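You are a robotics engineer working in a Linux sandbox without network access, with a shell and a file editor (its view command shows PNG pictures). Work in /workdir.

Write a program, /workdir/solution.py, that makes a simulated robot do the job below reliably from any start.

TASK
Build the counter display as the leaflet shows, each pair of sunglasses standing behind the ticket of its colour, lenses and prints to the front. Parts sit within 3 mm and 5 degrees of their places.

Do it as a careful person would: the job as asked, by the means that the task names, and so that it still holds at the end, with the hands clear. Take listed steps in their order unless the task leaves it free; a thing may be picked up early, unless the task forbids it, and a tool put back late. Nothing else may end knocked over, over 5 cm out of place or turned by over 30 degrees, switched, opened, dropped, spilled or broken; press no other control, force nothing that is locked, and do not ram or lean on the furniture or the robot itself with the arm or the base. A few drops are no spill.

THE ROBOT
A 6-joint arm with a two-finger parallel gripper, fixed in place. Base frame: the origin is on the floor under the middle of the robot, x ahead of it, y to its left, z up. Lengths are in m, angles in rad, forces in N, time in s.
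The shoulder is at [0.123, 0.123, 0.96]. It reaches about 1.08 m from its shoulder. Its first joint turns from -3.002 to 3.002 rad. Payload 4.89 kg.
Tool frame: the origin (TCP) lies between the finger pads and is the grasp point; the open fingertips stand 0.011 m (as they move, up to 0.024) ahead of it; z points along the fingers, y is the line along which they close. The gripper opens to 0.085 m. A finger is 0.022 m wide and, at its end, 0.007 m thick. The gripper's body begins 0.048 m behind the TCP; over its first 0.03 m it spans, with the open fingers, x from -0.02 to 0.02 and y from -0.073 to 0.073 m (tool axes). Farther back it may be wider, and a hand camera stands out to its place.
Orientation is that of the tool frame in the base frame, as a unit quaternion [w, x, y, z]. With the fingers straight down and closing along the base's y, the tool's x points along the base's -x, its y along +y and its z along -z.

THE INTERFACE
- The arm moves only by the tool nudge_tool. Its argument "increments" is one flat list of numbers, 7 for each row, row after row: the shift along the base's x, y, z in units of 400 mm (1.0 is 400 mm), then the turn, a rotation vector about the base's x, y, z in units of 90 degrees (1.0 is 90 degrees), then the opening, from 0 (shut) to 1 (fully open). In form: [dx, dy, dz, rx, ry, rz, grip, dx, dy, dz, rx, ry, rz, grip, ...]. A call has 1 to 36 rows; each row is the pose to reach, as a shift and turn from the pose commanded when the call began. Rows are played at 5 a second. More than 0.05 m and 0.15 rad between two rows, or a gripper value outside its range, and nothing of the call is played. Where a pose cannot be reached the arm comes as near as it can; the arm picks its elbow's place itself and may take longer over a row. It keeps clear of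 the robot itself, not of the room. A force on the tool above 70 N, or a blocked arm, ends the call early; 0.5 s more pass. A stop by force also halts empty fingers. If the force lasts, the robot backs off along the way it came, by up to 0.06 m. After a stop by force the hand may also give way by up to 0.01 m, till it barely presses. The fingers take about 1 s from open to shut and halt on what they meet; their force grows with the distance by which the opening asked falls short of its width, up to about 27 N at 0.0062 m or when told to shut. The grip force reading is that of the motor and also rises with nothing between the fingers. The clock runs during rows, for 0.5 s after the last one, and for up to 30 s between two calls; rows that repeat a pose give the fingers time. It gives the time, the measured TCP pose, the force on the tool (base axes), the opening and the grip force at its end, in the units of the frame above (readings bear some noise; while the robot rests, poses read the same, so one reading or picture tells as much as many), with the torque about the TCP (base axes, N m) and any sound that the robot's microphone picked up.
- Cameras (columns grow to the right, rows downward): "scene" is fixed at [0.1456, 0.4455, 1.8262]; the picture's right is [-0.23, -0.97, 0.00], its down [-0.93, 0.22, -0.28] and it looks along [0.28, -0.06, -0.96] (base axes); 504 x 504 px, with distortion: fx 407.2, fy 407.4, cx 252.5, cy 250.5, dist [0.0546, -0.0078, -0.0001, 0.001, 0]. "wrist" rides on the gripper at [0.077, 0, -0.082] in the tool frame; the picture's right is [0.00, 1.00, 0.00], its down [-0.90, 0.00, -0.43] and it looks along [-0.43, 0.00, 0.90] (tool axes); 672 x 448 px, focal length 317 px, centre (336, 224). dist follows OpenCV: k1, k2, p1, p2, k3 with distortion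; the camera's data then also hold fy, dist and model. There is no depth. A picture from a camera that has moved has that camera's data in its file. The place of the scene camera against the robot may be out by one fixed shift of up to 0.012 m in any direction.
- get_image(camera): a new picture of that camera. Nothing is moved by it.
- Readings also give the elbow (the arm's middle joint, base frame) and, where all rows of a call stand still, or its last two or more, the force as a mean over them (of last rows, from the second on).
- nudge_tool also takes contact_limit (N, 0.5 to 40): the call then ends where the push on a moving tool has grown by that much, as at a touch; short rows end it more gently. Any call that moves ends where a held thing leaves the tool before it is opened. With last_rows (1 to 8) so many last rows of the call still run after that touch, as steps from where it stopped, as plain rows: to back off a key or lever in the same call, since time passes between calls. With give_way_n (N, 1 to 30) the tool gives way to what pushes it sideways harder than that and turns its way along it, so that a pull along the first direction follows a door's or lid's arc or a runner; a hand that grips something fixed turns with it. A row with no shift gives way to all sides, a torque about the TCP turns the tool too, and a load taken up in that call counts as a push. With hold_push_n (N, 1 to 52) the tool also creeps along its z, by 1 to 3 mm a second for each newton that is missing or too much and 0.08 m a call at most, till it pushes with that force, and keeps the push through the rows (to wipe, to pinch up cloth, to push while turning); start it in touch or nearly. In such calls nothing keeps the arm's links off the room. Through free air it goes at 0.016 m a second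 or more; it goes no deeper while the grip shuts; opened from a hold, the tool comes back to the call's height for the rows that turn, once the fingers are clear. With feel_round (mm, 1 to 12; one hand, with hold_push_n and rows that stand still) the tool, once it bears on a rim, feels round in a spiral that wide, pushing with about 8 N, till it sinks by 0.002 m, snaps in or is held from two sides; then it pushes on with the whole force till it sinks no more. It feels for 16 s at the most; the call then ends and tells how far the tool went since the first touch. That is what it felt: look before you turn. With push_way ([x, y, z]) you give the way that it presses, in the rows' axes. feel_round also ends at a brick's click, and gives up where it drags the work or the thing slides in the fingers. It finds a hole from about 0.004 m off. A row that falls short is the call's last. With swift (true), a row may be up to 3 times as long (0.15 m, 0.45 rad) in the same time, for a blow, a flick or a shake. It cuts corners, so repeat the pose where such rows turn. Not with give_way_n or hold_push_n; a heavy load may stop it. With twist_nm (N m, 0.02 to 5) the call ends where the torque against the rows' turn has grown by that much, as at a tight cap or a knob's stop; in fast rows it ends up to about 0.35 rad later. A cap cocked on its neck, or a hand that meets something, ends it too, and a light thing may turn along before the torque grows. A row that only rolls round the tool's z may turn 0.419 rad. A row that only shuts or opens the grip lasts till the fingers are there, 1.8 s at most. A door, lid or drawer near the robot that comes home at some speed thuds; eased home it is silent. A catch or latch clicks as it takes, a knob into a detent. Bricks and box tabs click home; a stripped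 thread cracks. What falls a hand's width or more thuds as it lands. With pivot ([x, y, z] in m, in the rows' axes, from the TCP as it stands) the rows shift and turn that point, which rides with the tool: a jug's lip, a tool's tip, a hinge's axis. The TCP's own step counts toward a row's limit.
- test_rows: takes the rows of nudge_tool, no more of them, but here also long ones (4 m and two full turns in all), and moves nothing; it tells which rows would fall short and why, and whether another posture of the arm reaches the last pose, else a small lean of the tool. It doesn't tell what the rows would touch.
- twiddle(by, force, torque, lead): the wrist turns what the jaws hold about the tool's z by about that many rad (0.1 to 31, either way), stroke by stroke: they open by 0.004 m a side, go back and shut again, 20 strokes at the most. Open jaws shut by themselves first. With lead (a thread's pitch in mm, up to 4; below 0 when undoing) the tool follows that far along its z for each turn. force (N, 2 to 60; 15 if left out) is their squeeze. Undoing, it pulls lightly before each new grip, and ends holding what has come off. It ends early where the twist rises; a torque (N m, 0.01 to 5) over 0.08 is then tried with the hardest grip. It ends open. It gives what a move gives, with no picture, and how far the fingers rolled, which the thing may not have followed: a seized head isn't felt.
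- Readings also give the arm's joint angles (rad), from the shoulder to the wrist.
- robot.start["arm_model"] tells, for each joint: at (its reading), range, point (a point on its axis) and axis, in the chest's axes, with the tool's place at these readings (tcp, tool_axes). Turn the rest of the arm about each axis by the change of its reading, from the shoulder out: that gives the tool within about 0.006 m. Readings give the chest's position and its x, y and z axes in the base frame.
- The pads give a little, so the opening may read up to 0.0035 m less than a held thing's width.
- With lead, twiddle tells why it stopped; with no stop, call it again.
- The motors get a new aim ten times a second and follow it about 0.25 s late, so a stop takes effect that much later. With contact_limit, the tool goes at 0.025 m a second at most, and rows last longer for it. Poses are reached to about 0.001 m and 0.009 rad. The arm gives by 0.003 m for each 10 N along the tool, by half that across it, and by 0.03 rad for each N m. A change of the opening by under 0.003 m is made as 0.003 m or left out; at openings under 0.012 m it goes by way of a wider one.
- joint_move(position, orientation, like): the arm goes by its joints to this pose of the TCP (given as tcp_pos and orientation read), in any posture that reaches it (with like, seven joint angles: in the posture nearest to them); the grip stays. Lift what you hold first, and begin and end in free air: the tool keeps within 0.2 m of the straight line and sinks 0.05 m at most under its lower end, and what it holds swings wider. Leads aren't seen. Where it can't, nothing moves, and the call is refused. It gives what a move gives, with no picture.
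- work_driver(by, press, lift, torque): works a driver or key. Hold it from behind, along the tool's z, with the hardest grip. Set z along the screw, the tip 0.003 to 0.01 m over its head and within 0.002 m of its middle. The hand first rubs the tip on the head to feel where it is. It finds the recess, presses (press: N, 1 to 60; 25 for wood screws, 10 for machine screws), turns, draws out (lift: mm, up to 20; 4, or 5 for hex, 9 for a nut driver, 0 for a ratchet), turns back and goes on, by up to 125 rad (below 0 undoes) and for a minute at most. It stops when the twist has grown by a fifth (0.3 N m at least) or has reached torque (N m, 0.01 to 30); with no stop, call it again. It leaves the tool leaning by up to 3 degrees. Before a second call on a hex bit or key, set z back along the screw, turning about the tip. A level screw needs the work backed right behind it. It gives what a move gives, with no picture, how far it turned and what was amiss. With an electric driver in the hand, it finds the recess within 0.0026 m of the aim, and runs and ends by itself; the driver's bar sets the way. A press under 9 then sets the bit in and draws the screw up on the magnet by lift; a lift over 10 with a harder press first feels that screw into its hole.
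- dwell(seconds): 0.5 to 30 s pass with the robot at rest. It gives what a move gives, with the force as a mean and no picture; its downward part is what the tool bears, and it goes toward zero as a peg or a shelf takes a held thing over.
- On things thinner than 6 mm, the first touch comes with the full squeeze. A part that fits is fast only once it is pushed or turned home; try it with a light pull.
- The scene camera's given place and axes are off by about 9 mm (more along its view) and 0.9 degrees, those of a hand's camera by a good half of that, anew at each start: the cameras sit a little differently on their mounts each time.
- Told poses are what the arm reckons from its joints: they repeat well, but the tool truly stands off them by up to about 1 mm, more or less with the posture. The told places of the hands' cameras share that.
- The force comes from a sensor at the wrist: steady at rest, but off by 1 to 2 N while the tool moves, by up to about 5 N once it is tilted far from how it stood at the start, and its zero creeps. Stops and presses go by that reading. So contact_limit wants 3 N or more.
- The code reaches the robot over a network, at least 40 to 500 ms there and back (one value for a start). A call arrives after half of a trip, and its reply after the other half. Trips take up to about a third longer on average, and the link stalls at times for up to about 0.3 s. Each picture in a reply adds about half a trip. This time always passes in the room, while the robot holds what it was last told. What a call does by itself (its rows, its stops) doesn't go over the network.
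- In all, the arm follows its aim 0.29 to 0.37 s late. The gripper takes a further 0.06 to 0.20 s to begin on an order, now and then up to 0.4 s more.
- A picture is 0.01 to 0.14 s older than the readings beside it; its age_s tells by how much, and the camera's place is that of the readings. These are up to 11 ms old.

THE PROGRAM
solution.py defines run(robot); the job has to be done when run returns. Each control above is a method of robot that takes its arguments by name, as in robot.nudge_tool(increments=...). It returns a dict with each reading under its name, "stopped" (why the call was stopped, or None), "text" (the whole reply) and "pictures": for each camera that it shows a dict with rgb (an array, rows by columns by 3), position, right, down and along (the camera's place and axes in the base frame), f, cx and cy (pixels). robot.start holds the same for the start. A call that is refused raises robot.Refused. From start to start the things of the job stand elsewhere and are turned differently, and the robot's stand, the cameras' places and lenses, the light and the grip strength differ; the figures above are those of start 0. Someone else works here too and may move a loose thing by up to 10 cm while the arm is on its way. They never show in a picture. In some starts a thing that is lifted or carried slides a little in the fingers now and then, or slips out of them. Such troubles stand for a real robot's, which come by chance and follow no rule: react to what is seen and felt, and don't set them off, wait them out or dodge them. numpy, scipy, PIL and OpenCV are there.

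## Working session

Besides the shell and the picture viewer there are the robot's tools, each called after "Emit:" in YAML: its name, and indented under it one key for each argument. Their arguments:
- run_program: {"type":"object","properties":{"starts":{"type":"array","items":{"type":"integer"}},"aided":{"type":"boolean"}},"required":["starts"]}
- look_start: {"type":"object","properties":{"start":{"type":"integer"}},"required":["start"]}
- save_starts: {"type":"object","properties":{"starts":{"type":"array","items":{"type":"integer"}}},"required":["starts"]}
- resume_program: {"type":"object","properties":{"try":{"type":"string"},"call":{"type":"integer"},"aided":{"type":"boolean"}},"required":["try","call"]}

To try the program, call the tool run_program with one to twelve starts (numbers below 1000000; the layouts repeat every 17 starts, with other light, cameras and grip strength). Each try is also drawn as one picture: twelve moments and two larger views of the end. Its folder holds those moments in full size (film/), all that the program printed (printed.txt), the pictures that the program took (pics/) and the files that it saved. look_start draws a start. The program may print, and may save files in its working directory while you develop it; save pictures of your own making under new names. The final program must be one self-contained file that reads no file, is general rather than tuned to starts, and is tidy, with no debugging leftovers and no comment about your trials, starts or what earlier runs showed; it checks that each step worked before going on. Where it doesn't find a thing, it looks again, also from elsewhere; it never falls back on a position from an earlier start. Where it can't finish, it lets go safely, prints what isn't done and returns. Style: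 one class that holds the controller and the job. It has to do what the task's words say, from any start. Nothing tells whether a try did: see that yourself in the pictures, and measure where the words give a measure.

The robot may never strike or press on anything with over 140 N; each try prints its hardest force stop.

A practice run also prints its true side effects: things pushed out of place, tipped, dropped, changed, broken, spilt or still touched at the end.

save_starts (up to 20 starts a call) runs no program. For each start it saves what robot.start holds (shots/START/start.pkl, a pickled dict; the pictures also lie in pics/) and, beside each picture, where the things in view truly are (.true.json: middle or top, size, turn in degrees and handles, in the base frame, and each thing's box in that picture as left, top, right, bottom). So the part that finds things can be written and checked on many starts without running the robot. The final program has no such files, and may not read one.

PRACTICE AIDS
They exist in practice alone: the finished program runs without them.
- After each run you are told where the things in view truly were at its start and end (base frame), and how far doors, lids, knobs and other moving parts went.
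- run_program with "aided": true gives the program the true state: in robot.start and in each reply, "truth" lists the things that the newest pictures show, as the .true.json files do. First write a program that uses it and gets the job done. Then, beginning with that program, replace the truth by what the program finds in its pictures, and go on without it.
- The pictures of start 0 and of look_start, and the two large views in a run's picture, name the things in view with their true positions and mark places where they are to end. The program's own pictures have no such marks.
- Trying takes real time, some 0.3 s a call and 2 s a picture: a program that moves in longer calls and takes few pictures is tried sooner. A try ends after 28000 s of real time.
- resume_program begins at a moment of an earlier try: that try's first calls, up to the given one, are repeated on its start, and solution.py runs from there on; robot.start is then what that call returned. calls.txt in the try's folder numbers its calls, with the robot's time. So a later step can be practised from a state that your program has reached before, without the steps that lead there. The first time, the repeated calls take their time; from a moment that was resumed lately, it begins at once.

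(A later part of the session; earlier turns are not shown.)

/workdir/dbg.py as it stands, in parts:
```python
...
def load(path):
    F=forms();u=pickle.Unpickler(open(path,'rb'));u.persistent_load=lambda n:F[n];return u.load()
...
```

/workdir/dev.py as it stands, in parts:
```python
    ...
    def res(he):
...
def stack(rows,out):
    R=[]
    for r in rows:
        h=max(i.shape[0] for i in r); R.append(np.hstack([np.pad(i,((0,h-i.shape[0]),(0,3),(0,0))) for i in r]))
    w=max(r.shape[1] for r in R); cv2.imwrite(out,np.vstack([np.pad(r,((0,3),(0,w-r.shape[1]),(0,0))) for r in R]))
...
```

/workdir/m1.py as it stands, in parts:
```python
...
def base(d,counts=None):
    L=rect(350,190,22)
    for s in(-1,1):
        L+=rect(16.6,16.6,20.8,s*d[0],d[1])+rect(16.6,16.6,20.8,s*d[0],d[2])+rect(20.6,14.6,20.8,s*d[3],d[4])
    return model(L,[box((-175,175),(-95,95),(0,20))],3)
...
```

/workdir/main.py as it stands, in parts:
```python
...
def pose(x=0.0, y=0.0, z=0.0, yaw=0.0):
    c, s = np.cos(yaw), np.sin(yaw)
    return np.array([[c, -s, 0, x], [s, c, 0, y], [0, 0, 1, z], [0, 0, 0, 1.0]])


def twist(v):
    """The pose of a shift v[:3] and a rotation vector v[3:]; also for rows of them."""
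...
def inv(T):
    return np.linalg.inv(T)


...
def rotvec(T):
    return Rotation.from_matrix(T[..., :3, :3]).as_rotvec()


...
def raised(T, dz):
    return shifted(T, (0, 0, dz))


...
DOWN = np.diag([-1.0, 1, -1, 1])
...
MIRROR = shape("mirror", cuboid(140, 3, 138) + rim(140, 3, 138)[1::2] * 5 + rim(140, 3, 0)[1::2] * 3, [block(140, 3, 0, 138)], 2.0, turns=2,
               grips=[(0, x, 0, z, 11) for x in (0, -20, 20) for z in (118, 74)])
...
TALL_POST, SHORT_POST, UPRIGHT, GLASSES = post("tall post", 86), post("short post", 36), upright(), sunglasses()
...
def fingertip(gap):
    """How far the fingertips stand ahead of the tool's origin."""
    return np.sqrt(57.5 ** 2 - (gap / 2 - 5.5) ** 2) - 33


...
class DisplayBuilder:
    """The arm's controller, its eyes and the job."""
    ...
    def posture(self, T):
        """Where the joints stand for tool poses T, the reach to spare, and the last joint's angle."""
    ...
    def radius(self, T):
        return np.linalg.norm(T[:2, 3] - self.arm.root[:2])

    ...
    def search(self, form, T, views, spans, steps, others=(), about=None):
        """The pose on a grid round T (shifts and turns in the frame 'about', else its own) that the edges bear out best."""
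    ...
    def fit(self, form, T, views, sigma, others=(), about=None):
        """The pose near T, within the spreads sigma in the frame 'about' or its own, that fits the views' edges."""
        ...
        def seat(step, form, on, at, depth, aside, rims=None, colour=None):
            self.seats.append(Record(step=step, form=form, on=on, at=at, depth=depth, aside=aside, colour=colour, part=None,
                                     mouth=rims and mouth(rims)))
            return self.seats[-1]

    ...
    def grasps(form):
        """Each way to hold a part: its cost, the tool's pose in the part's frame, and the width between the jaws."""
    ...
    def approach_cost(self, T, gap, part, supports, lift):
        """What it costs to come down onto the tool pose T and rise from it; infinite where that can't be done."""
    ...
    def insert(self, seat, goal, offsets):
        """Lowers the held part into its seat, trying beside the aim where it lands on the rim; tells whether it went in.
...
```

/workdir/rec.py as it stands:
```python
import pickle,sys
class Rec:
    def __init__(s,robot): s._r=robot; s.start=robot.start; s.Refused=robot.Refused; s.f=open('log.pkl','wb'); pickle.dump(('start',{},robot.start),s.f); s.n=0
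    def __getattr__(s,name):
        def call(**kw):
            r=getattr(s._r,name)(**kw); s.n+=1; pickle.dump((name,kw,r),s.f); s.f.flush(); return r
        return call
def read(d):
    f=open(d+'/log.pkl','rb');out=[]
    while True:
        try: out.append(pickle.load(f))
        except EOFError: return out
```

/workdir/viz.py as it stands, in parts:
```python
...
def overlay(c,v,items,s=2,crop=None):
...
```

View /workdir/v/a.png

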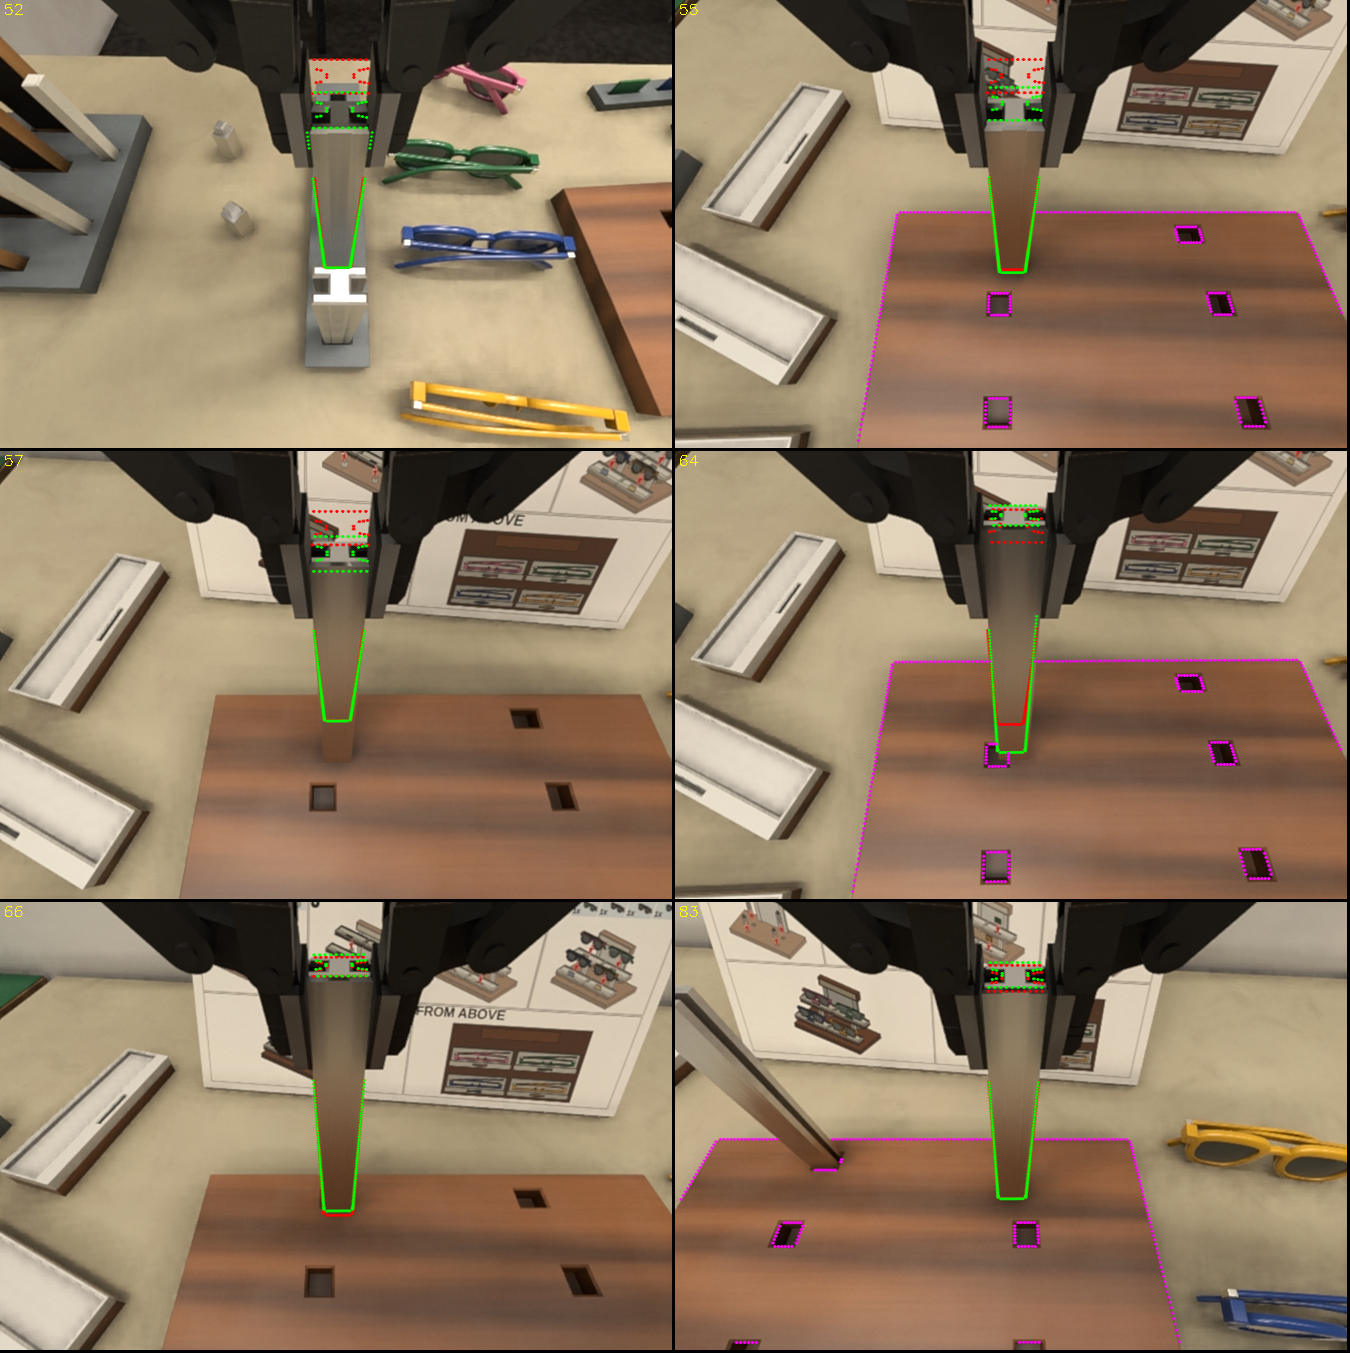

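```bash
cd /workdir && cat > q1.py <<'E'
from viz import *
import dbg
def restore(path):
    c=DisplayBuilder.__new__(DisplayBuilder);vars(c).update(dbg.load(path));return c
if __name__=='__main__':
    c=restore('runs/010_start36/state95.pkl');part=[t for t in c.things if t.form is MIRROR][0];seat=c.seats[2]
    print(c.radius(part.T),part.T)
    for cost,G,w in c.grasps(MIRROR)[:40]:
        goal=c.base.T@seat.at
        print('%.1f'%cost,G[:3,3],'%.0f'%np.degrees(np.arccos(-G[2,2])),[ (round(float(c.posture(T).spare)),round(float(c.posture(T).roll),1)) for T in (part.T@G,raised(part.T@G,48),raised(goal@G,158),raised(goal@pose(yaw=np.pi)@G,158))],
          c.approach_cost(part.T@G,w+14,part,[part.on],48),[c.approach_cost(goal@pose(yaw=y)@G,w+7,part,[c.base],158) for y in (0,np.pi)])
E
python3 q1.py | head -40
python3 - <<'E'
import sys;sys.path.insert(0,'/workdir')
from viz import *
c,V,F,L=load('40',set())
for f in F:
    if f['form'] in('upright','tall post','post rack'): print(f['n'],f['form'],f['T'][:3,3],'%.2f'%f['good'],f['count'],f['views'])
E
```

```text
982.317457265376 [[  0.71  -0.7   -0.03 278.85]
 [  0.7    0.71   0.03 957.75]
 [ -0.    -0.04   1.   743.76]
 [  0.     0.     0.     1.  ]]
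0.0 [  0.     0.   131.36] 0 [(-84, 0.4), (-94, 0.4), (-11, 1.4), (-11, -1.7)] inf [inf, inf]
0.0 [  0.     0.   131.36] 0 [(-84, -2.7), (-94, -2.7), (-11, -1.7), (-11, 1.4)] inf [inf, inf]
0.6 [ 0.    0.   87.36] 0 [(-77, 0.4), (-84, 0.4), (5, 1.4), (5, -1.7)] inf [np.float64(7.039981569002567), np.float64(7.272170863198848)]
0.6 [ 0.    0.   87.36] 0 [(-77, -2.7), (-84, -2.7), (5, -1.7), (5, 1.4)] inf [np.float64(7.272170863198848), np.float64(7.039981569002567)]
1.1 [ -1.86   0.   131.23] 8 [(-53, 0.5), (-62, 0.5), (-11, 1.5), (-11, -1.7)] inf [inf, inf]
1.1 [  1.86  -0.   131.23] 8 [(-117, -2.7), (-127, -2.7), (-11, -1.7), (-11, 1.5)] inf [inf, inf]
1.1 [  1.86   0.   131.23] 8 [(-117, 0.4), (-127, 0.4), (-11, 1.4), (-11, -1.7)] inf [inf, inf]
1.1 [ -1.86   0.   131.23] 8 [(-53, -2.7), (-62, -2.7), (-11, -1.7), (-11, 1.4)] inf [inf, inf]
1.7 [-1.86  0.   87.23] 8 [(-46, 0.4), (-52, 0.4), (5, 1.5), (6, -1.7)] inf [inf, inf]
1.7 [ 1.86 -0.   87.23] 8 [(-109, -2.7), (-117, -2.7), (6, -1.7), (5, 1.5)] inf [inf, inf]
1.7 [ 1.86  0.   87.23] 8 [(-109, 0.4), (-117, 0.4), (6, 1.4), (5, -1.7)] inf [np.float64(4.962495326460415), np.float64(4.838299890980931)]
1.7 [-1.86  0.   87.23] 8 [(-46, -2.7), (-52, -2.7), (5, -1.7), (6, 1.4)] inf [np.float64(4.838299890980931), np.float64(4.962495326460415)]
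2.3 [ -3.68   0.   130.84] 16 [(-23, 0.5), (-32, 0.5), (-11, 1.5), (-11, -1.8)] inf [inf, inf]
2.3 [  3.68  -0.   130.84] 16 [(-150, -2.7), (-160, -2.7), (-11, -1.8), (-11, 1.5)] inf [inf, inf]
2.3 [  3.68   0.   130.84] 16 [(-150, 0.4), (-160, 0.4), (-11, 1.4), (-11, -1.6)] inf [inf, inf]
2.3 [ -3.68   0.   130.84] 16 [(-23, -2.7), (-32, -2.7), (-11, -1.6), (-11, 1.4)] inf [inf, inf]
2.5 [-20.     0.   131.36] 0 [(-68, 0.5), (-78, 0.5), (-12, 1.5), (-11, -1.7)] inf [inf, inf]
2.5 [-20.     0.   131.36] 0 [(-68, -2.7), (-78, -2.7), (-12, -1.7), (-11, 1.4)] inf [inf, inf]
2.5 [ 20.     0.   131.36] 0 [(-101, 0.4), (-111, 0.4), (-11, 1.4), (-12, -1.7)] inf [inf, inf]
2.5 [ 20.     0.   131.36] 0 [(-101, -2.7), (-111, -2.7), (-11, -1.7), (-12, 1.5)] inf [inf, inf]
2.9 [-3.68  0.   86.84] 16 [(-17, 0.4), (-23, 0.4), (5, 1.5), (6, -1.8)] inf [inf, inf]
2.9 [ 3.68 -0.   86.84] 16 [(-142, -2.7), (-149, -2.7), (6, -1.8), (5, 1.5)] inf [inf, inf]
2.9 [ 3.68  0.   86.84] 16 [(-142, 0.4), (-149, 0.4), (6, 1.4), (5, -1.6)] inf [inf, np.float64(24.162382866791976)]
2.9 [-3.68  0.   86.84] 16 [(-17, -2.7), (-23, -2.7), (5, -1.6), (6, 1.4)] inf [np.float64(24.162382866791976), inf]
3.1 [-20.     0.    87.36] 0 [(-60, 0.5), (-67, 0.5), (5, 1.5), (6, -1.7)] inf [np.float64(7.108677270099809), np.float64(7.247223120867782)]
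3.1 [-20.     0.    87.36] 0 [(-60, -2.7), (-67, -2.7), (5, -1.7), (6, 1.4)] inf [np.float64(7.340907799316685), np.float64(7.014992591650906)]
3.1 [20.    0.   87.36] 0 [(-93, 0.4), (-101, 0.4), (6, 1.4), (5, -1.7)] inf [np.float64(7.014992591650906), np.float64(7.340907799316685)]
3.1 [20.    0.   87.36] 0 [(-93, -2.7), (-101, -2.7), (6, -1.7), (5, 1.5)] inf [np.float64(7.247223120867782), np.float64(7.108677270099809)]
3.6 [-21.86   0.   131.23] 8 [(-37, 0.5), (-46, 0.5), (-13, 1.5), (-12, -1.8)] inf [inf, inf]
3.6 [-18.14  -0.   131.23] 8 [(-100, -2.7), (-110, -2.7), (-11, -1.7), (-10, 1.5)] inf [inf, inf]
3.6 [-18.14   0.   131.23] 8 [(-100, 0.4), (-110, 0.4), (-11, 1.4), (-10, -1.7)] inf [inf, inf]
3.6 [-21.86   0.   131.23] 8 [(-37, -2.7), (-46, -2.7), (-13, -1.6), (-12, 1.4)] inf [inf, inf]
3.6 [ 18.14   0.   131.23] 8 [(-69, 0.4), (-79, 0.4), (-10, 1.5), (-11, -1.7)] inf [inf, inf]
3.6 [ 21.86  -0.   131.23] 8 [(-134, -2.7), (-144, -2.7), (-12, -1.8), (-13, 1.5)] inf [inf, inf]
3.6 [ 21.86   0.   131.23] 8 [(-134, 0.4), (-144, 0.4), (-12, 1.4), (-13, -1.6)] inf [inf, inf]
3.6 [ 18.14   0.   131.23] 8 [(-69, -2.7), (-79, -2.7), (-10, -1.7), (-11, 1.4)] inf [inf, inf]
35 post rack [851.2  162.63 741.08] 0.74 1002 [33, 31, 35]
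35 post rack [144.31 772.6  740.6 ] 0.29 696 [27, 23, 25]
35 post rack [446.03 337.65 740.56] 0.13 827 [17, 3, 29]
35 post rack [733.05  24.34 741.06] 0.42 981 [35, 31, 33]
35 post rack [968.36 298.63 740.69] 0.28 1009 [33, 31, 35]
35 post rack [163.47 733.48 740.55] 0.14 858 [27, 23, 25]
35 post rack [945.54 -21.63 740.61] 0.23 370 [31, 35, 33]
35 post rack [238.3  809.59 740.69] 0.09 865 [7, 23, 25]
35 upright [769.43  68.95 746.25] 0.09 640 [35, 31, 33]
35 tall post [767.93  67.68 746.26] 0.18 579 [35, 31, 33]
35 upright [802.2  107.33 746.26] 0.06 840 [31, 35, 33]
35 tall post [801.04 105.93 746.27] 0.12 633 [35, 31, 33]
35 upright [836.32 143.41 746.29] 0.18 948 [31, 35, 33]
35 tall post [834.92 142.73 746.07] 0.60 697 [31, 35, 33]
35 upright [867.16 181.09 746.26] 0.17 877 [33, 31, 35]
35 tall post [868.63 182.04 746.23] 0.57 684 [31, 33, 35]
35 upright [900.49 220.9  746.15] 0.44 544 [33, 31, 35]
35 tall post [902.02 219.5  746.26] 0.39 428 [33, 31, 35]
35 upright [933.07 257.36 746.21] 0.53 610 [33, 31, 35]
35 tall post [931.59 257.6  746.26] 0.29 299 [33, 31, 35]
```

```bash
cd /workdir && python3 - <<'E'
import rec,numpy as np
L=rec.read('runs/010_start36')
for n in (47,52,55,66,72,93):
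    name,kw,r=L[n]
    tr=r.get('truth') or []
    if isinstance(tr,dict): tr=tr['things']
    print(n,[t['name'] for t in tr])
print(tr[0])
print(L[51][2].keys()); print(L[51][2]['text']); print(L[50][2]['text'])
E
python3 viz.py 40 2 1 33 35
```

```text
47 ['display base', 'short post', 'display cradle', 'blue ticket', 'blue sunglasses', 'short post', 'display cradle', 'yellow ticket', 'yellow sunglasses', 'tall post', 'display cradle', 'pink ticket', 'pink sunglasses', 'tall post', 'display cradle', 'green ticket']
52 ['display base', 'short post', 'display cradle', 'blue ticket', 'blue sunglasses', 'short post', 'display cradle', 'yellow ticket', 'yellow sunglasses', 'tall post', 'display cradle', 'pink ticket', 'pink sunglasses', 'tall post', 'display cradle', 'green ticket']
55 ['display base', 'short post', 'display cradle', 'blue ticket', 'blue sunglasses', 'short post', 'display cradle', 'yellow ticket', 'yellow sunglasses', 'tall post', 'display cradle', 'pink ticket', 'pink sunglasses', 'tall post', 'display cradle', 'green ticket']
66 ['display base', 'short post', 'display cradle', 'blue ticket', 'blue sunglasses', 'short post', 'display cradle', 'yellow ticket', 'yellow sunglasses', 'tall post', 'display cradle', 'pink ticket', 'pink sunglasses', 'tall post', 'display cradle', 'green ticket']
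72 ['display base', 'short post', 'display cradle', 'blue ticket', 'blue sunglasses', 'short post', 'display cradle', 'yellow ticket', 'yellow sunglasses', 'tall post', 'display cradle', 'pink ticket', 'pink sunglasses', 'tall post', 'display cradle', 'green ticket']
93 ['display base', 'short post', 'display cradle', 'blue ticket', 'blue sunglasses', 'short post', 'display cradle', 'yellow ticket', 'yellow sunglasses', 'tall post', 'display cradle', 'pink ticket', 'pink sunglasses', 'tall post', 'display cradle', 'green ticket']
{'name': 'display base', 'centre': [0.551, 0.62, 0.751], 'size': [0.35, 0.19, 0.022], 'yaw': -40.0, 'tilt': 0, 'foot_top_z': [0.74, 0.762]}
dict_keys(['stopped', 'text', 'time_s', 'tcp_pos', 'orientation', 'ft_force', 'mean force', 'torque', 'finger_gap', 'gripper_force', 'joint angles', 'elbow', "joints allow a turn about the tool's z of", 'chest position', 'chest axes', 'truth', 'pictures'])
time_s: 116.9
tcp_pos: [0.8364, 0.3431, 0.9463]
orientation: [-0.003, 0.919, 0.394, 0.004]
ft_force: [0.6, 0.1, -1.6]
mean force: [0.3, -0.15, -1.28]
torque: [-0.01, 0.1, -0.01]
finger_gap: 0.0199
gripper_force: 22.8
joint angles: [0.257, 0.948, 0.0, 0.677, 1.63, 1.564, 2.588]
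elbow: [0.3919, 0.094, 1.2079]
joints allow a turn about the tool's z of: [0.349, -5.585]
chest position: [0.0001, 0.0001, 0.9598]
chest axes: [[1.0, 0.0, 0.0], [0.0, 1.0, 0.0], [0.0, 0.0, 1.0]]
time_s: 114.1
tcp_pos: [0.8365, 0.3432, 0.9026]
orientation: [-0.003, 0.919, 0.394, 0.004]
ft_force: [0.2, -0.2, 0.4]
mean force: [0.24, -0.3, 0.18]
torque: [0.05, 0.04, -0.01]
finger_gap: 0.0199
gripper_force: 22.8
joint angles: [0.257, 0.962, 0.0, 0.759, 1.73, 1.564, 2.588]
elbow: [0.3961, 0.0951, 1.2028]
joints allow a turn about the tool's z of: [0.349, -5.585]
chest position: [0.0001, 0.0001, 0.9598]
chest axes: [[1.0, 0.0, 0.0], [0.0, 1.0, 0.0], [0.0, 0.0, 1.0]]
```

View /workdir/v/a.png

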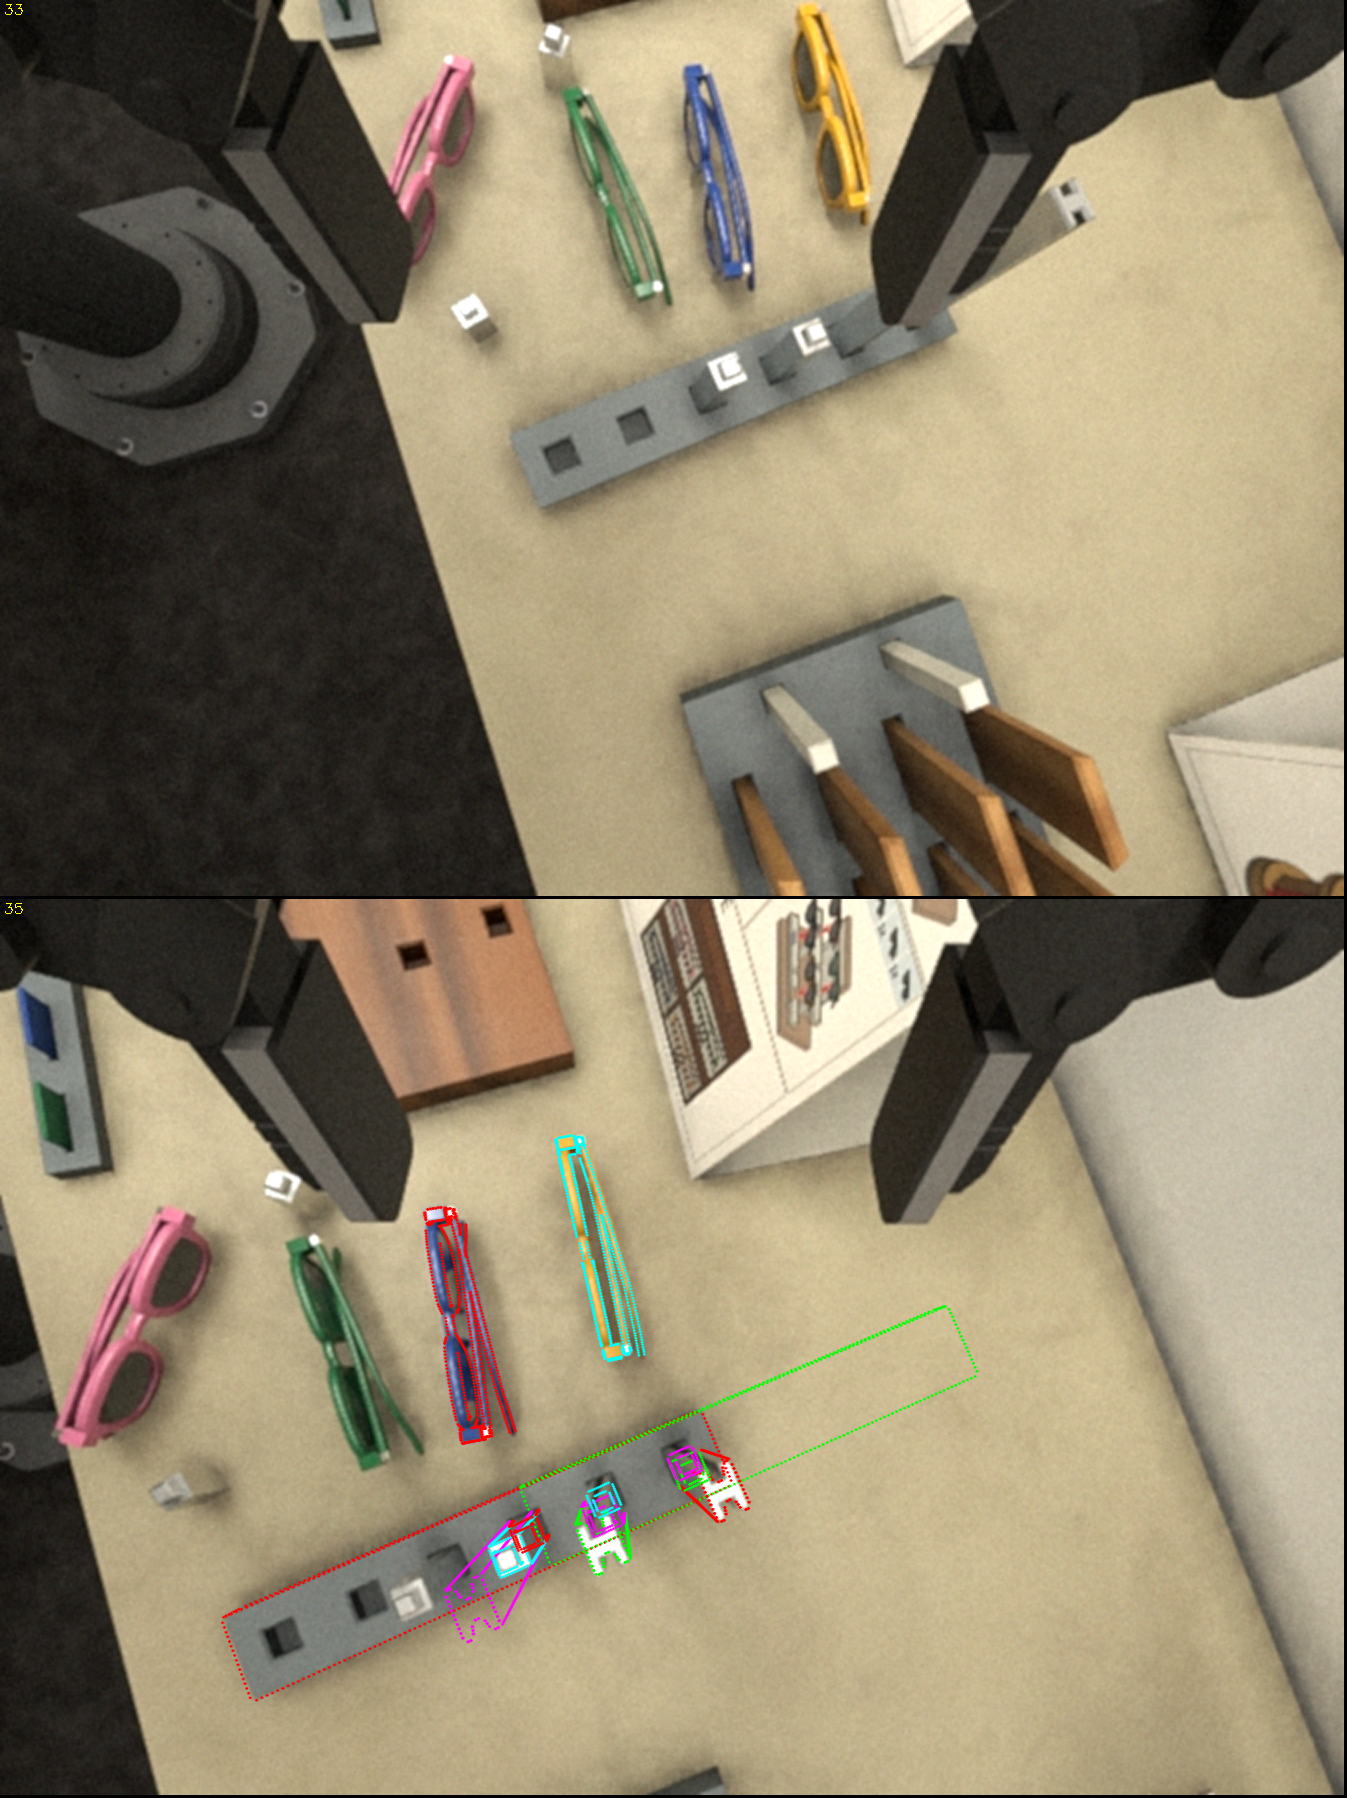

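```bash
cd /workdir && cat > h1.py <<'E'
from viz import *
import time
c,V,F,L=load('36',{52,55,57,64,66,81,83,85})
def nominal(n,form):
    f=[f for f in F if f['n']==n and f['form']==form][0];return inv(V[n].tool)@f['T']
G0=inv(pose(0,0,146)@DOWN@pose(z=12-fingertip(20)))
print(G0,nominal(52,'upright'))
G0=pose(yaw=np.pi*(G0[0,0]*nominal(52,'upright')[0,0]<0))@G0
ims=[]
for n in (52,55,57,64,66):
    v=V[n];pads=v.tool@pose(z=fingertip(20)-9);T0=v.tool@G0;t=time.time();res=[]
    for dz in (0,6,12,18):
      for r in (-.2,0,.2):
        T,s=c.search(UPRIGHT,pads@twist([0,0,dz,0,r,0])@inv(pads)@T0,[v],(10,0,3,0,.1,0),(1,1,1,1,.01,1),(),pads)
        f=c.fit(UPRIGHT,T,[v],(1.5,.5,1,.003,.015,.003),(),pads);D=inv(pads)@f.T@inv(T0)@pads
        res.append((c.search(UPRIGHT,f.T,[v],(0,)*6,(1,)*6)[1],f.good,f.count,D[0,3],D[2,3],np.degrees(rotvec(D))[1],f.T))
    res.sort(key=lambda r:-r[0]);print(n,'%.1fs'%(time.time()-t))
    for r in res[:5]: print('   ',np.array(r[:6]))
    im=overlay(c,v,[(UPRIGHT,res[0][-1],[])],3)[100:1000,850:1170];ims.append(im)
stack([ims],'v/a.png')
E
python3 h1.py
```

```text
[[ -1.    -0.    -0.    -0.  ]
 [  0.     1.     0.     0.  ]
 [ -0.    -0.    -1.   158.32]
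 [  0.     0.     0.     1.  ]] [[  0.    -1.     0.01  -1.26]
 [ -1.    -0.     0.     0.19]
 [ -0.    -0.01  -1.   156.72]
 [  0.     0.     0.     1.  ]]
52 0.4s
    [  0.33   0.38 275.     9.33   2.54   4.54]
    [  0.33   0.39 275.     9.04   2.87   4.64]
    [  0.31   0.35 276.     7.26   4.49   5.24]
    [  0.3    0.34 275.    10.58  13.44   3.05]
    [  0.3    0.3  277.    10.5   14.73   2.99]
55 0.4s
    [  0.26   0.48 272.     9.94  -2.65  -4.62]
    [  0.24   0.38 273.    10.69  -2.64   3.3 ]
    [  0.23   0.24 275.    10.44  -0.29   7.  ]
    [  0.23   0.38 272.    11.37   6.77  -4.93]
    [  0.22   0.37 272.    10.93   9.88  -5.16]
57 0.4s
    [  0.24   0.41 273.    11.14  -3.25   5.71]
    [  0.23   0.43 276.    11.65  10.13   6.16]
    [  0.23   0.35 275.    10.55  -1.85  13.77]
    [  0.23   0.4  277.    11.32  14.8    5.95]
    [  0.18   0.32 272.     8.19  14.29  13.16]
64 0.4s
    [  0.22   0.25 275.    10.73  -1.56   6.52]
    [  0.2    0.21 275.    11.31   2.91   5.93]
    [  0.18   0.27 275.    10.32  -2.42  15.7 ]
    [  0.17   0.2  277.    11.64   8.73  16.93]
    [  0.17   0.22 275.    12.36  15.01   4.52]
66 0.4s
    [  0.26   0.41 275.    11.13  -3.36   7.79]
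    [  0.25   0.27 275.    10.4    8.59   5.91]
    [  0.23   0.25 277.    12.27  14.69   6.03]
    [  0.22   0.28 275.    11.52  -1.88  18.02]
    [  0.21   0.26 277.    11.61   2.93  17.03]
```

View /workdir/v/a.png

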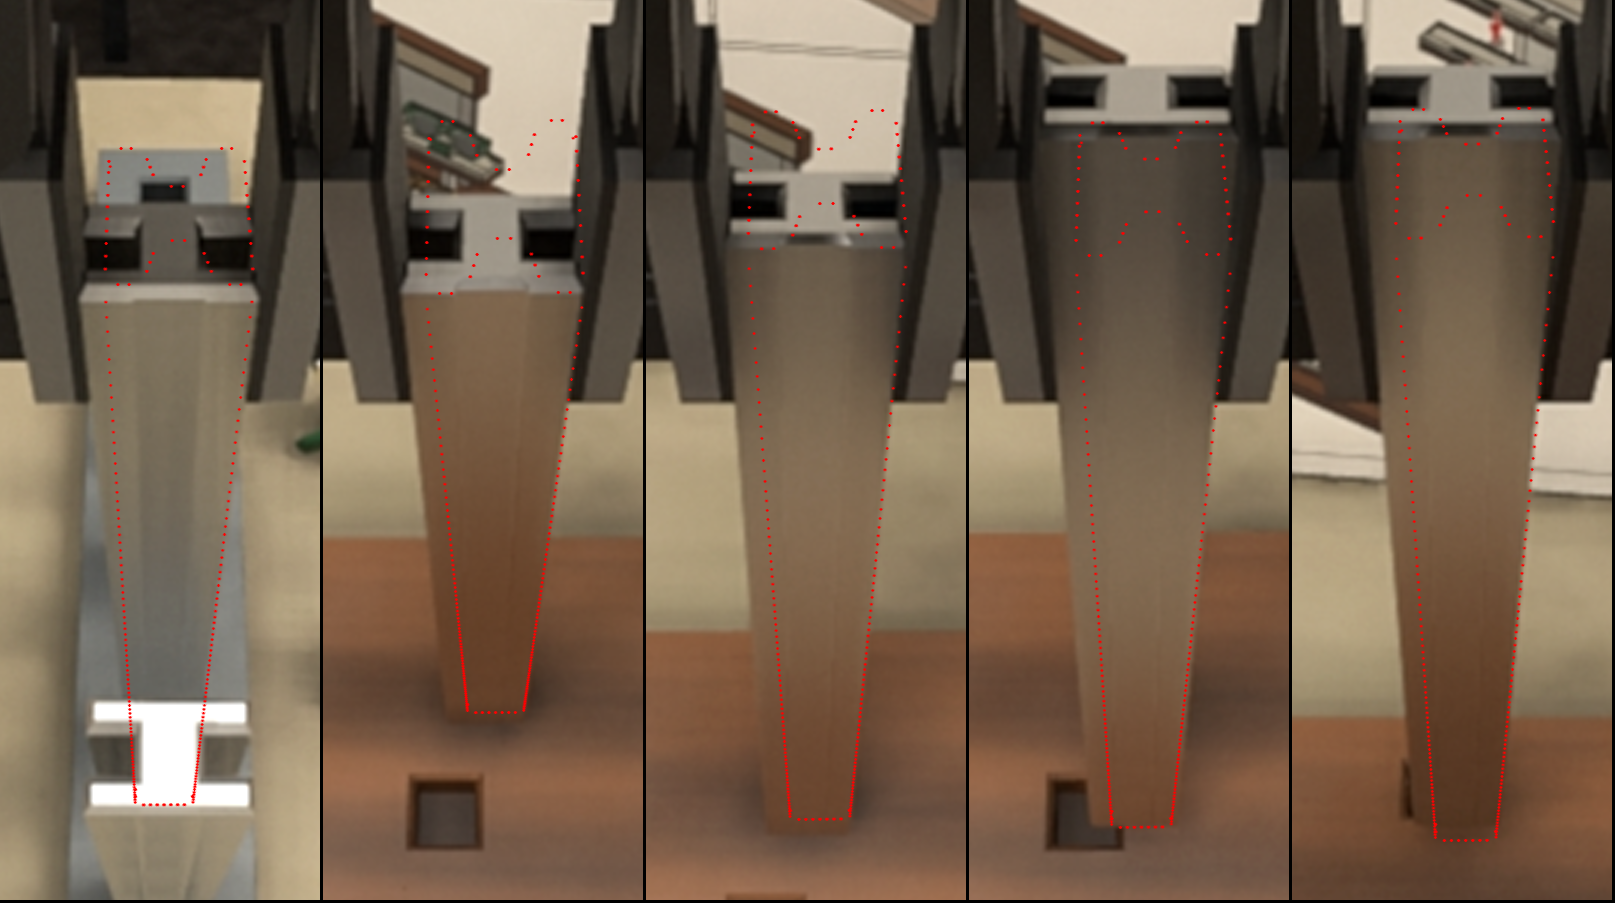

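```bash
cd /workdir && sed -i 's/^G0=inv(pose(0,0,146)@/G0=inv(pose(0,0,146,np.pi\/2)@/; /^G0=pose(yaw/d; /^print(G0/d' h1.py && python3 h1.py
```

```text
52 0.3s
    [  0.49   0.87 230.     1.12  13.11  -2.83]
    [  0.49   0.84 230.     0.61  13.68  -2.7 ]
    [  0.49   0.84 230.     2.6   11.52  -3.24]
    [  0.43   0.7  264.     7.1    3.15  -4.  ]
    [  0.43   0.71 260.     5.99   8.26  -4.18]
55 0.3s
    [  0.53   0.81 230.     0.83  12.81  -1.  ]
    [  0.52   0.83 230.     2.12  10.95  -2.33]
    [  0.52   0.83 230.     0.48  13.44  -0.21]
    [  0.52   0.85 230.     1.03  12.77  -0.4 ]
    [  0.51   0.79 230.     2.87  10.51  -1.54]
57 0.3s
    [  0.46   0.62 228.    -2.27  14.23  13.01]
    [  0.45   0.66 228.    -3.19  15.34  13.34]
    [  0.44   0.76 232.     2.9    9.9   11.07]
    [  0.42   0.57 230.     2.5    9.89   8.92]
    [  0.39   0.56 226.     3.02   8.03   7.25]
64 0.3s
    [  0.52   0.65 220.    -5.03   2.41  14.23]
    [  0.52   0.78 218.    -0.61  -1.74  12.62]
    [  0.4    0.59 218.     1.8   -4.35   7.79]
    [  0.36   0.52 222.    -8.35   8.73  17.72]
    [  0.33   0.49 230.     4.22   1.82   7.93]
66 0.3s
    [  0.59   0.83 218.    -3.26   0.84  13.77]
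    [  0.58   0.84 218.    -3.65   1.5   14.91]
    [  0.52   0.61 218.     1.69  -4.23   7.43]
    [  0.47   0.78 224.    -1.76   7.23  13.85]
    [  0.44   0.53 226.     3.65   2.2    7.56]
```

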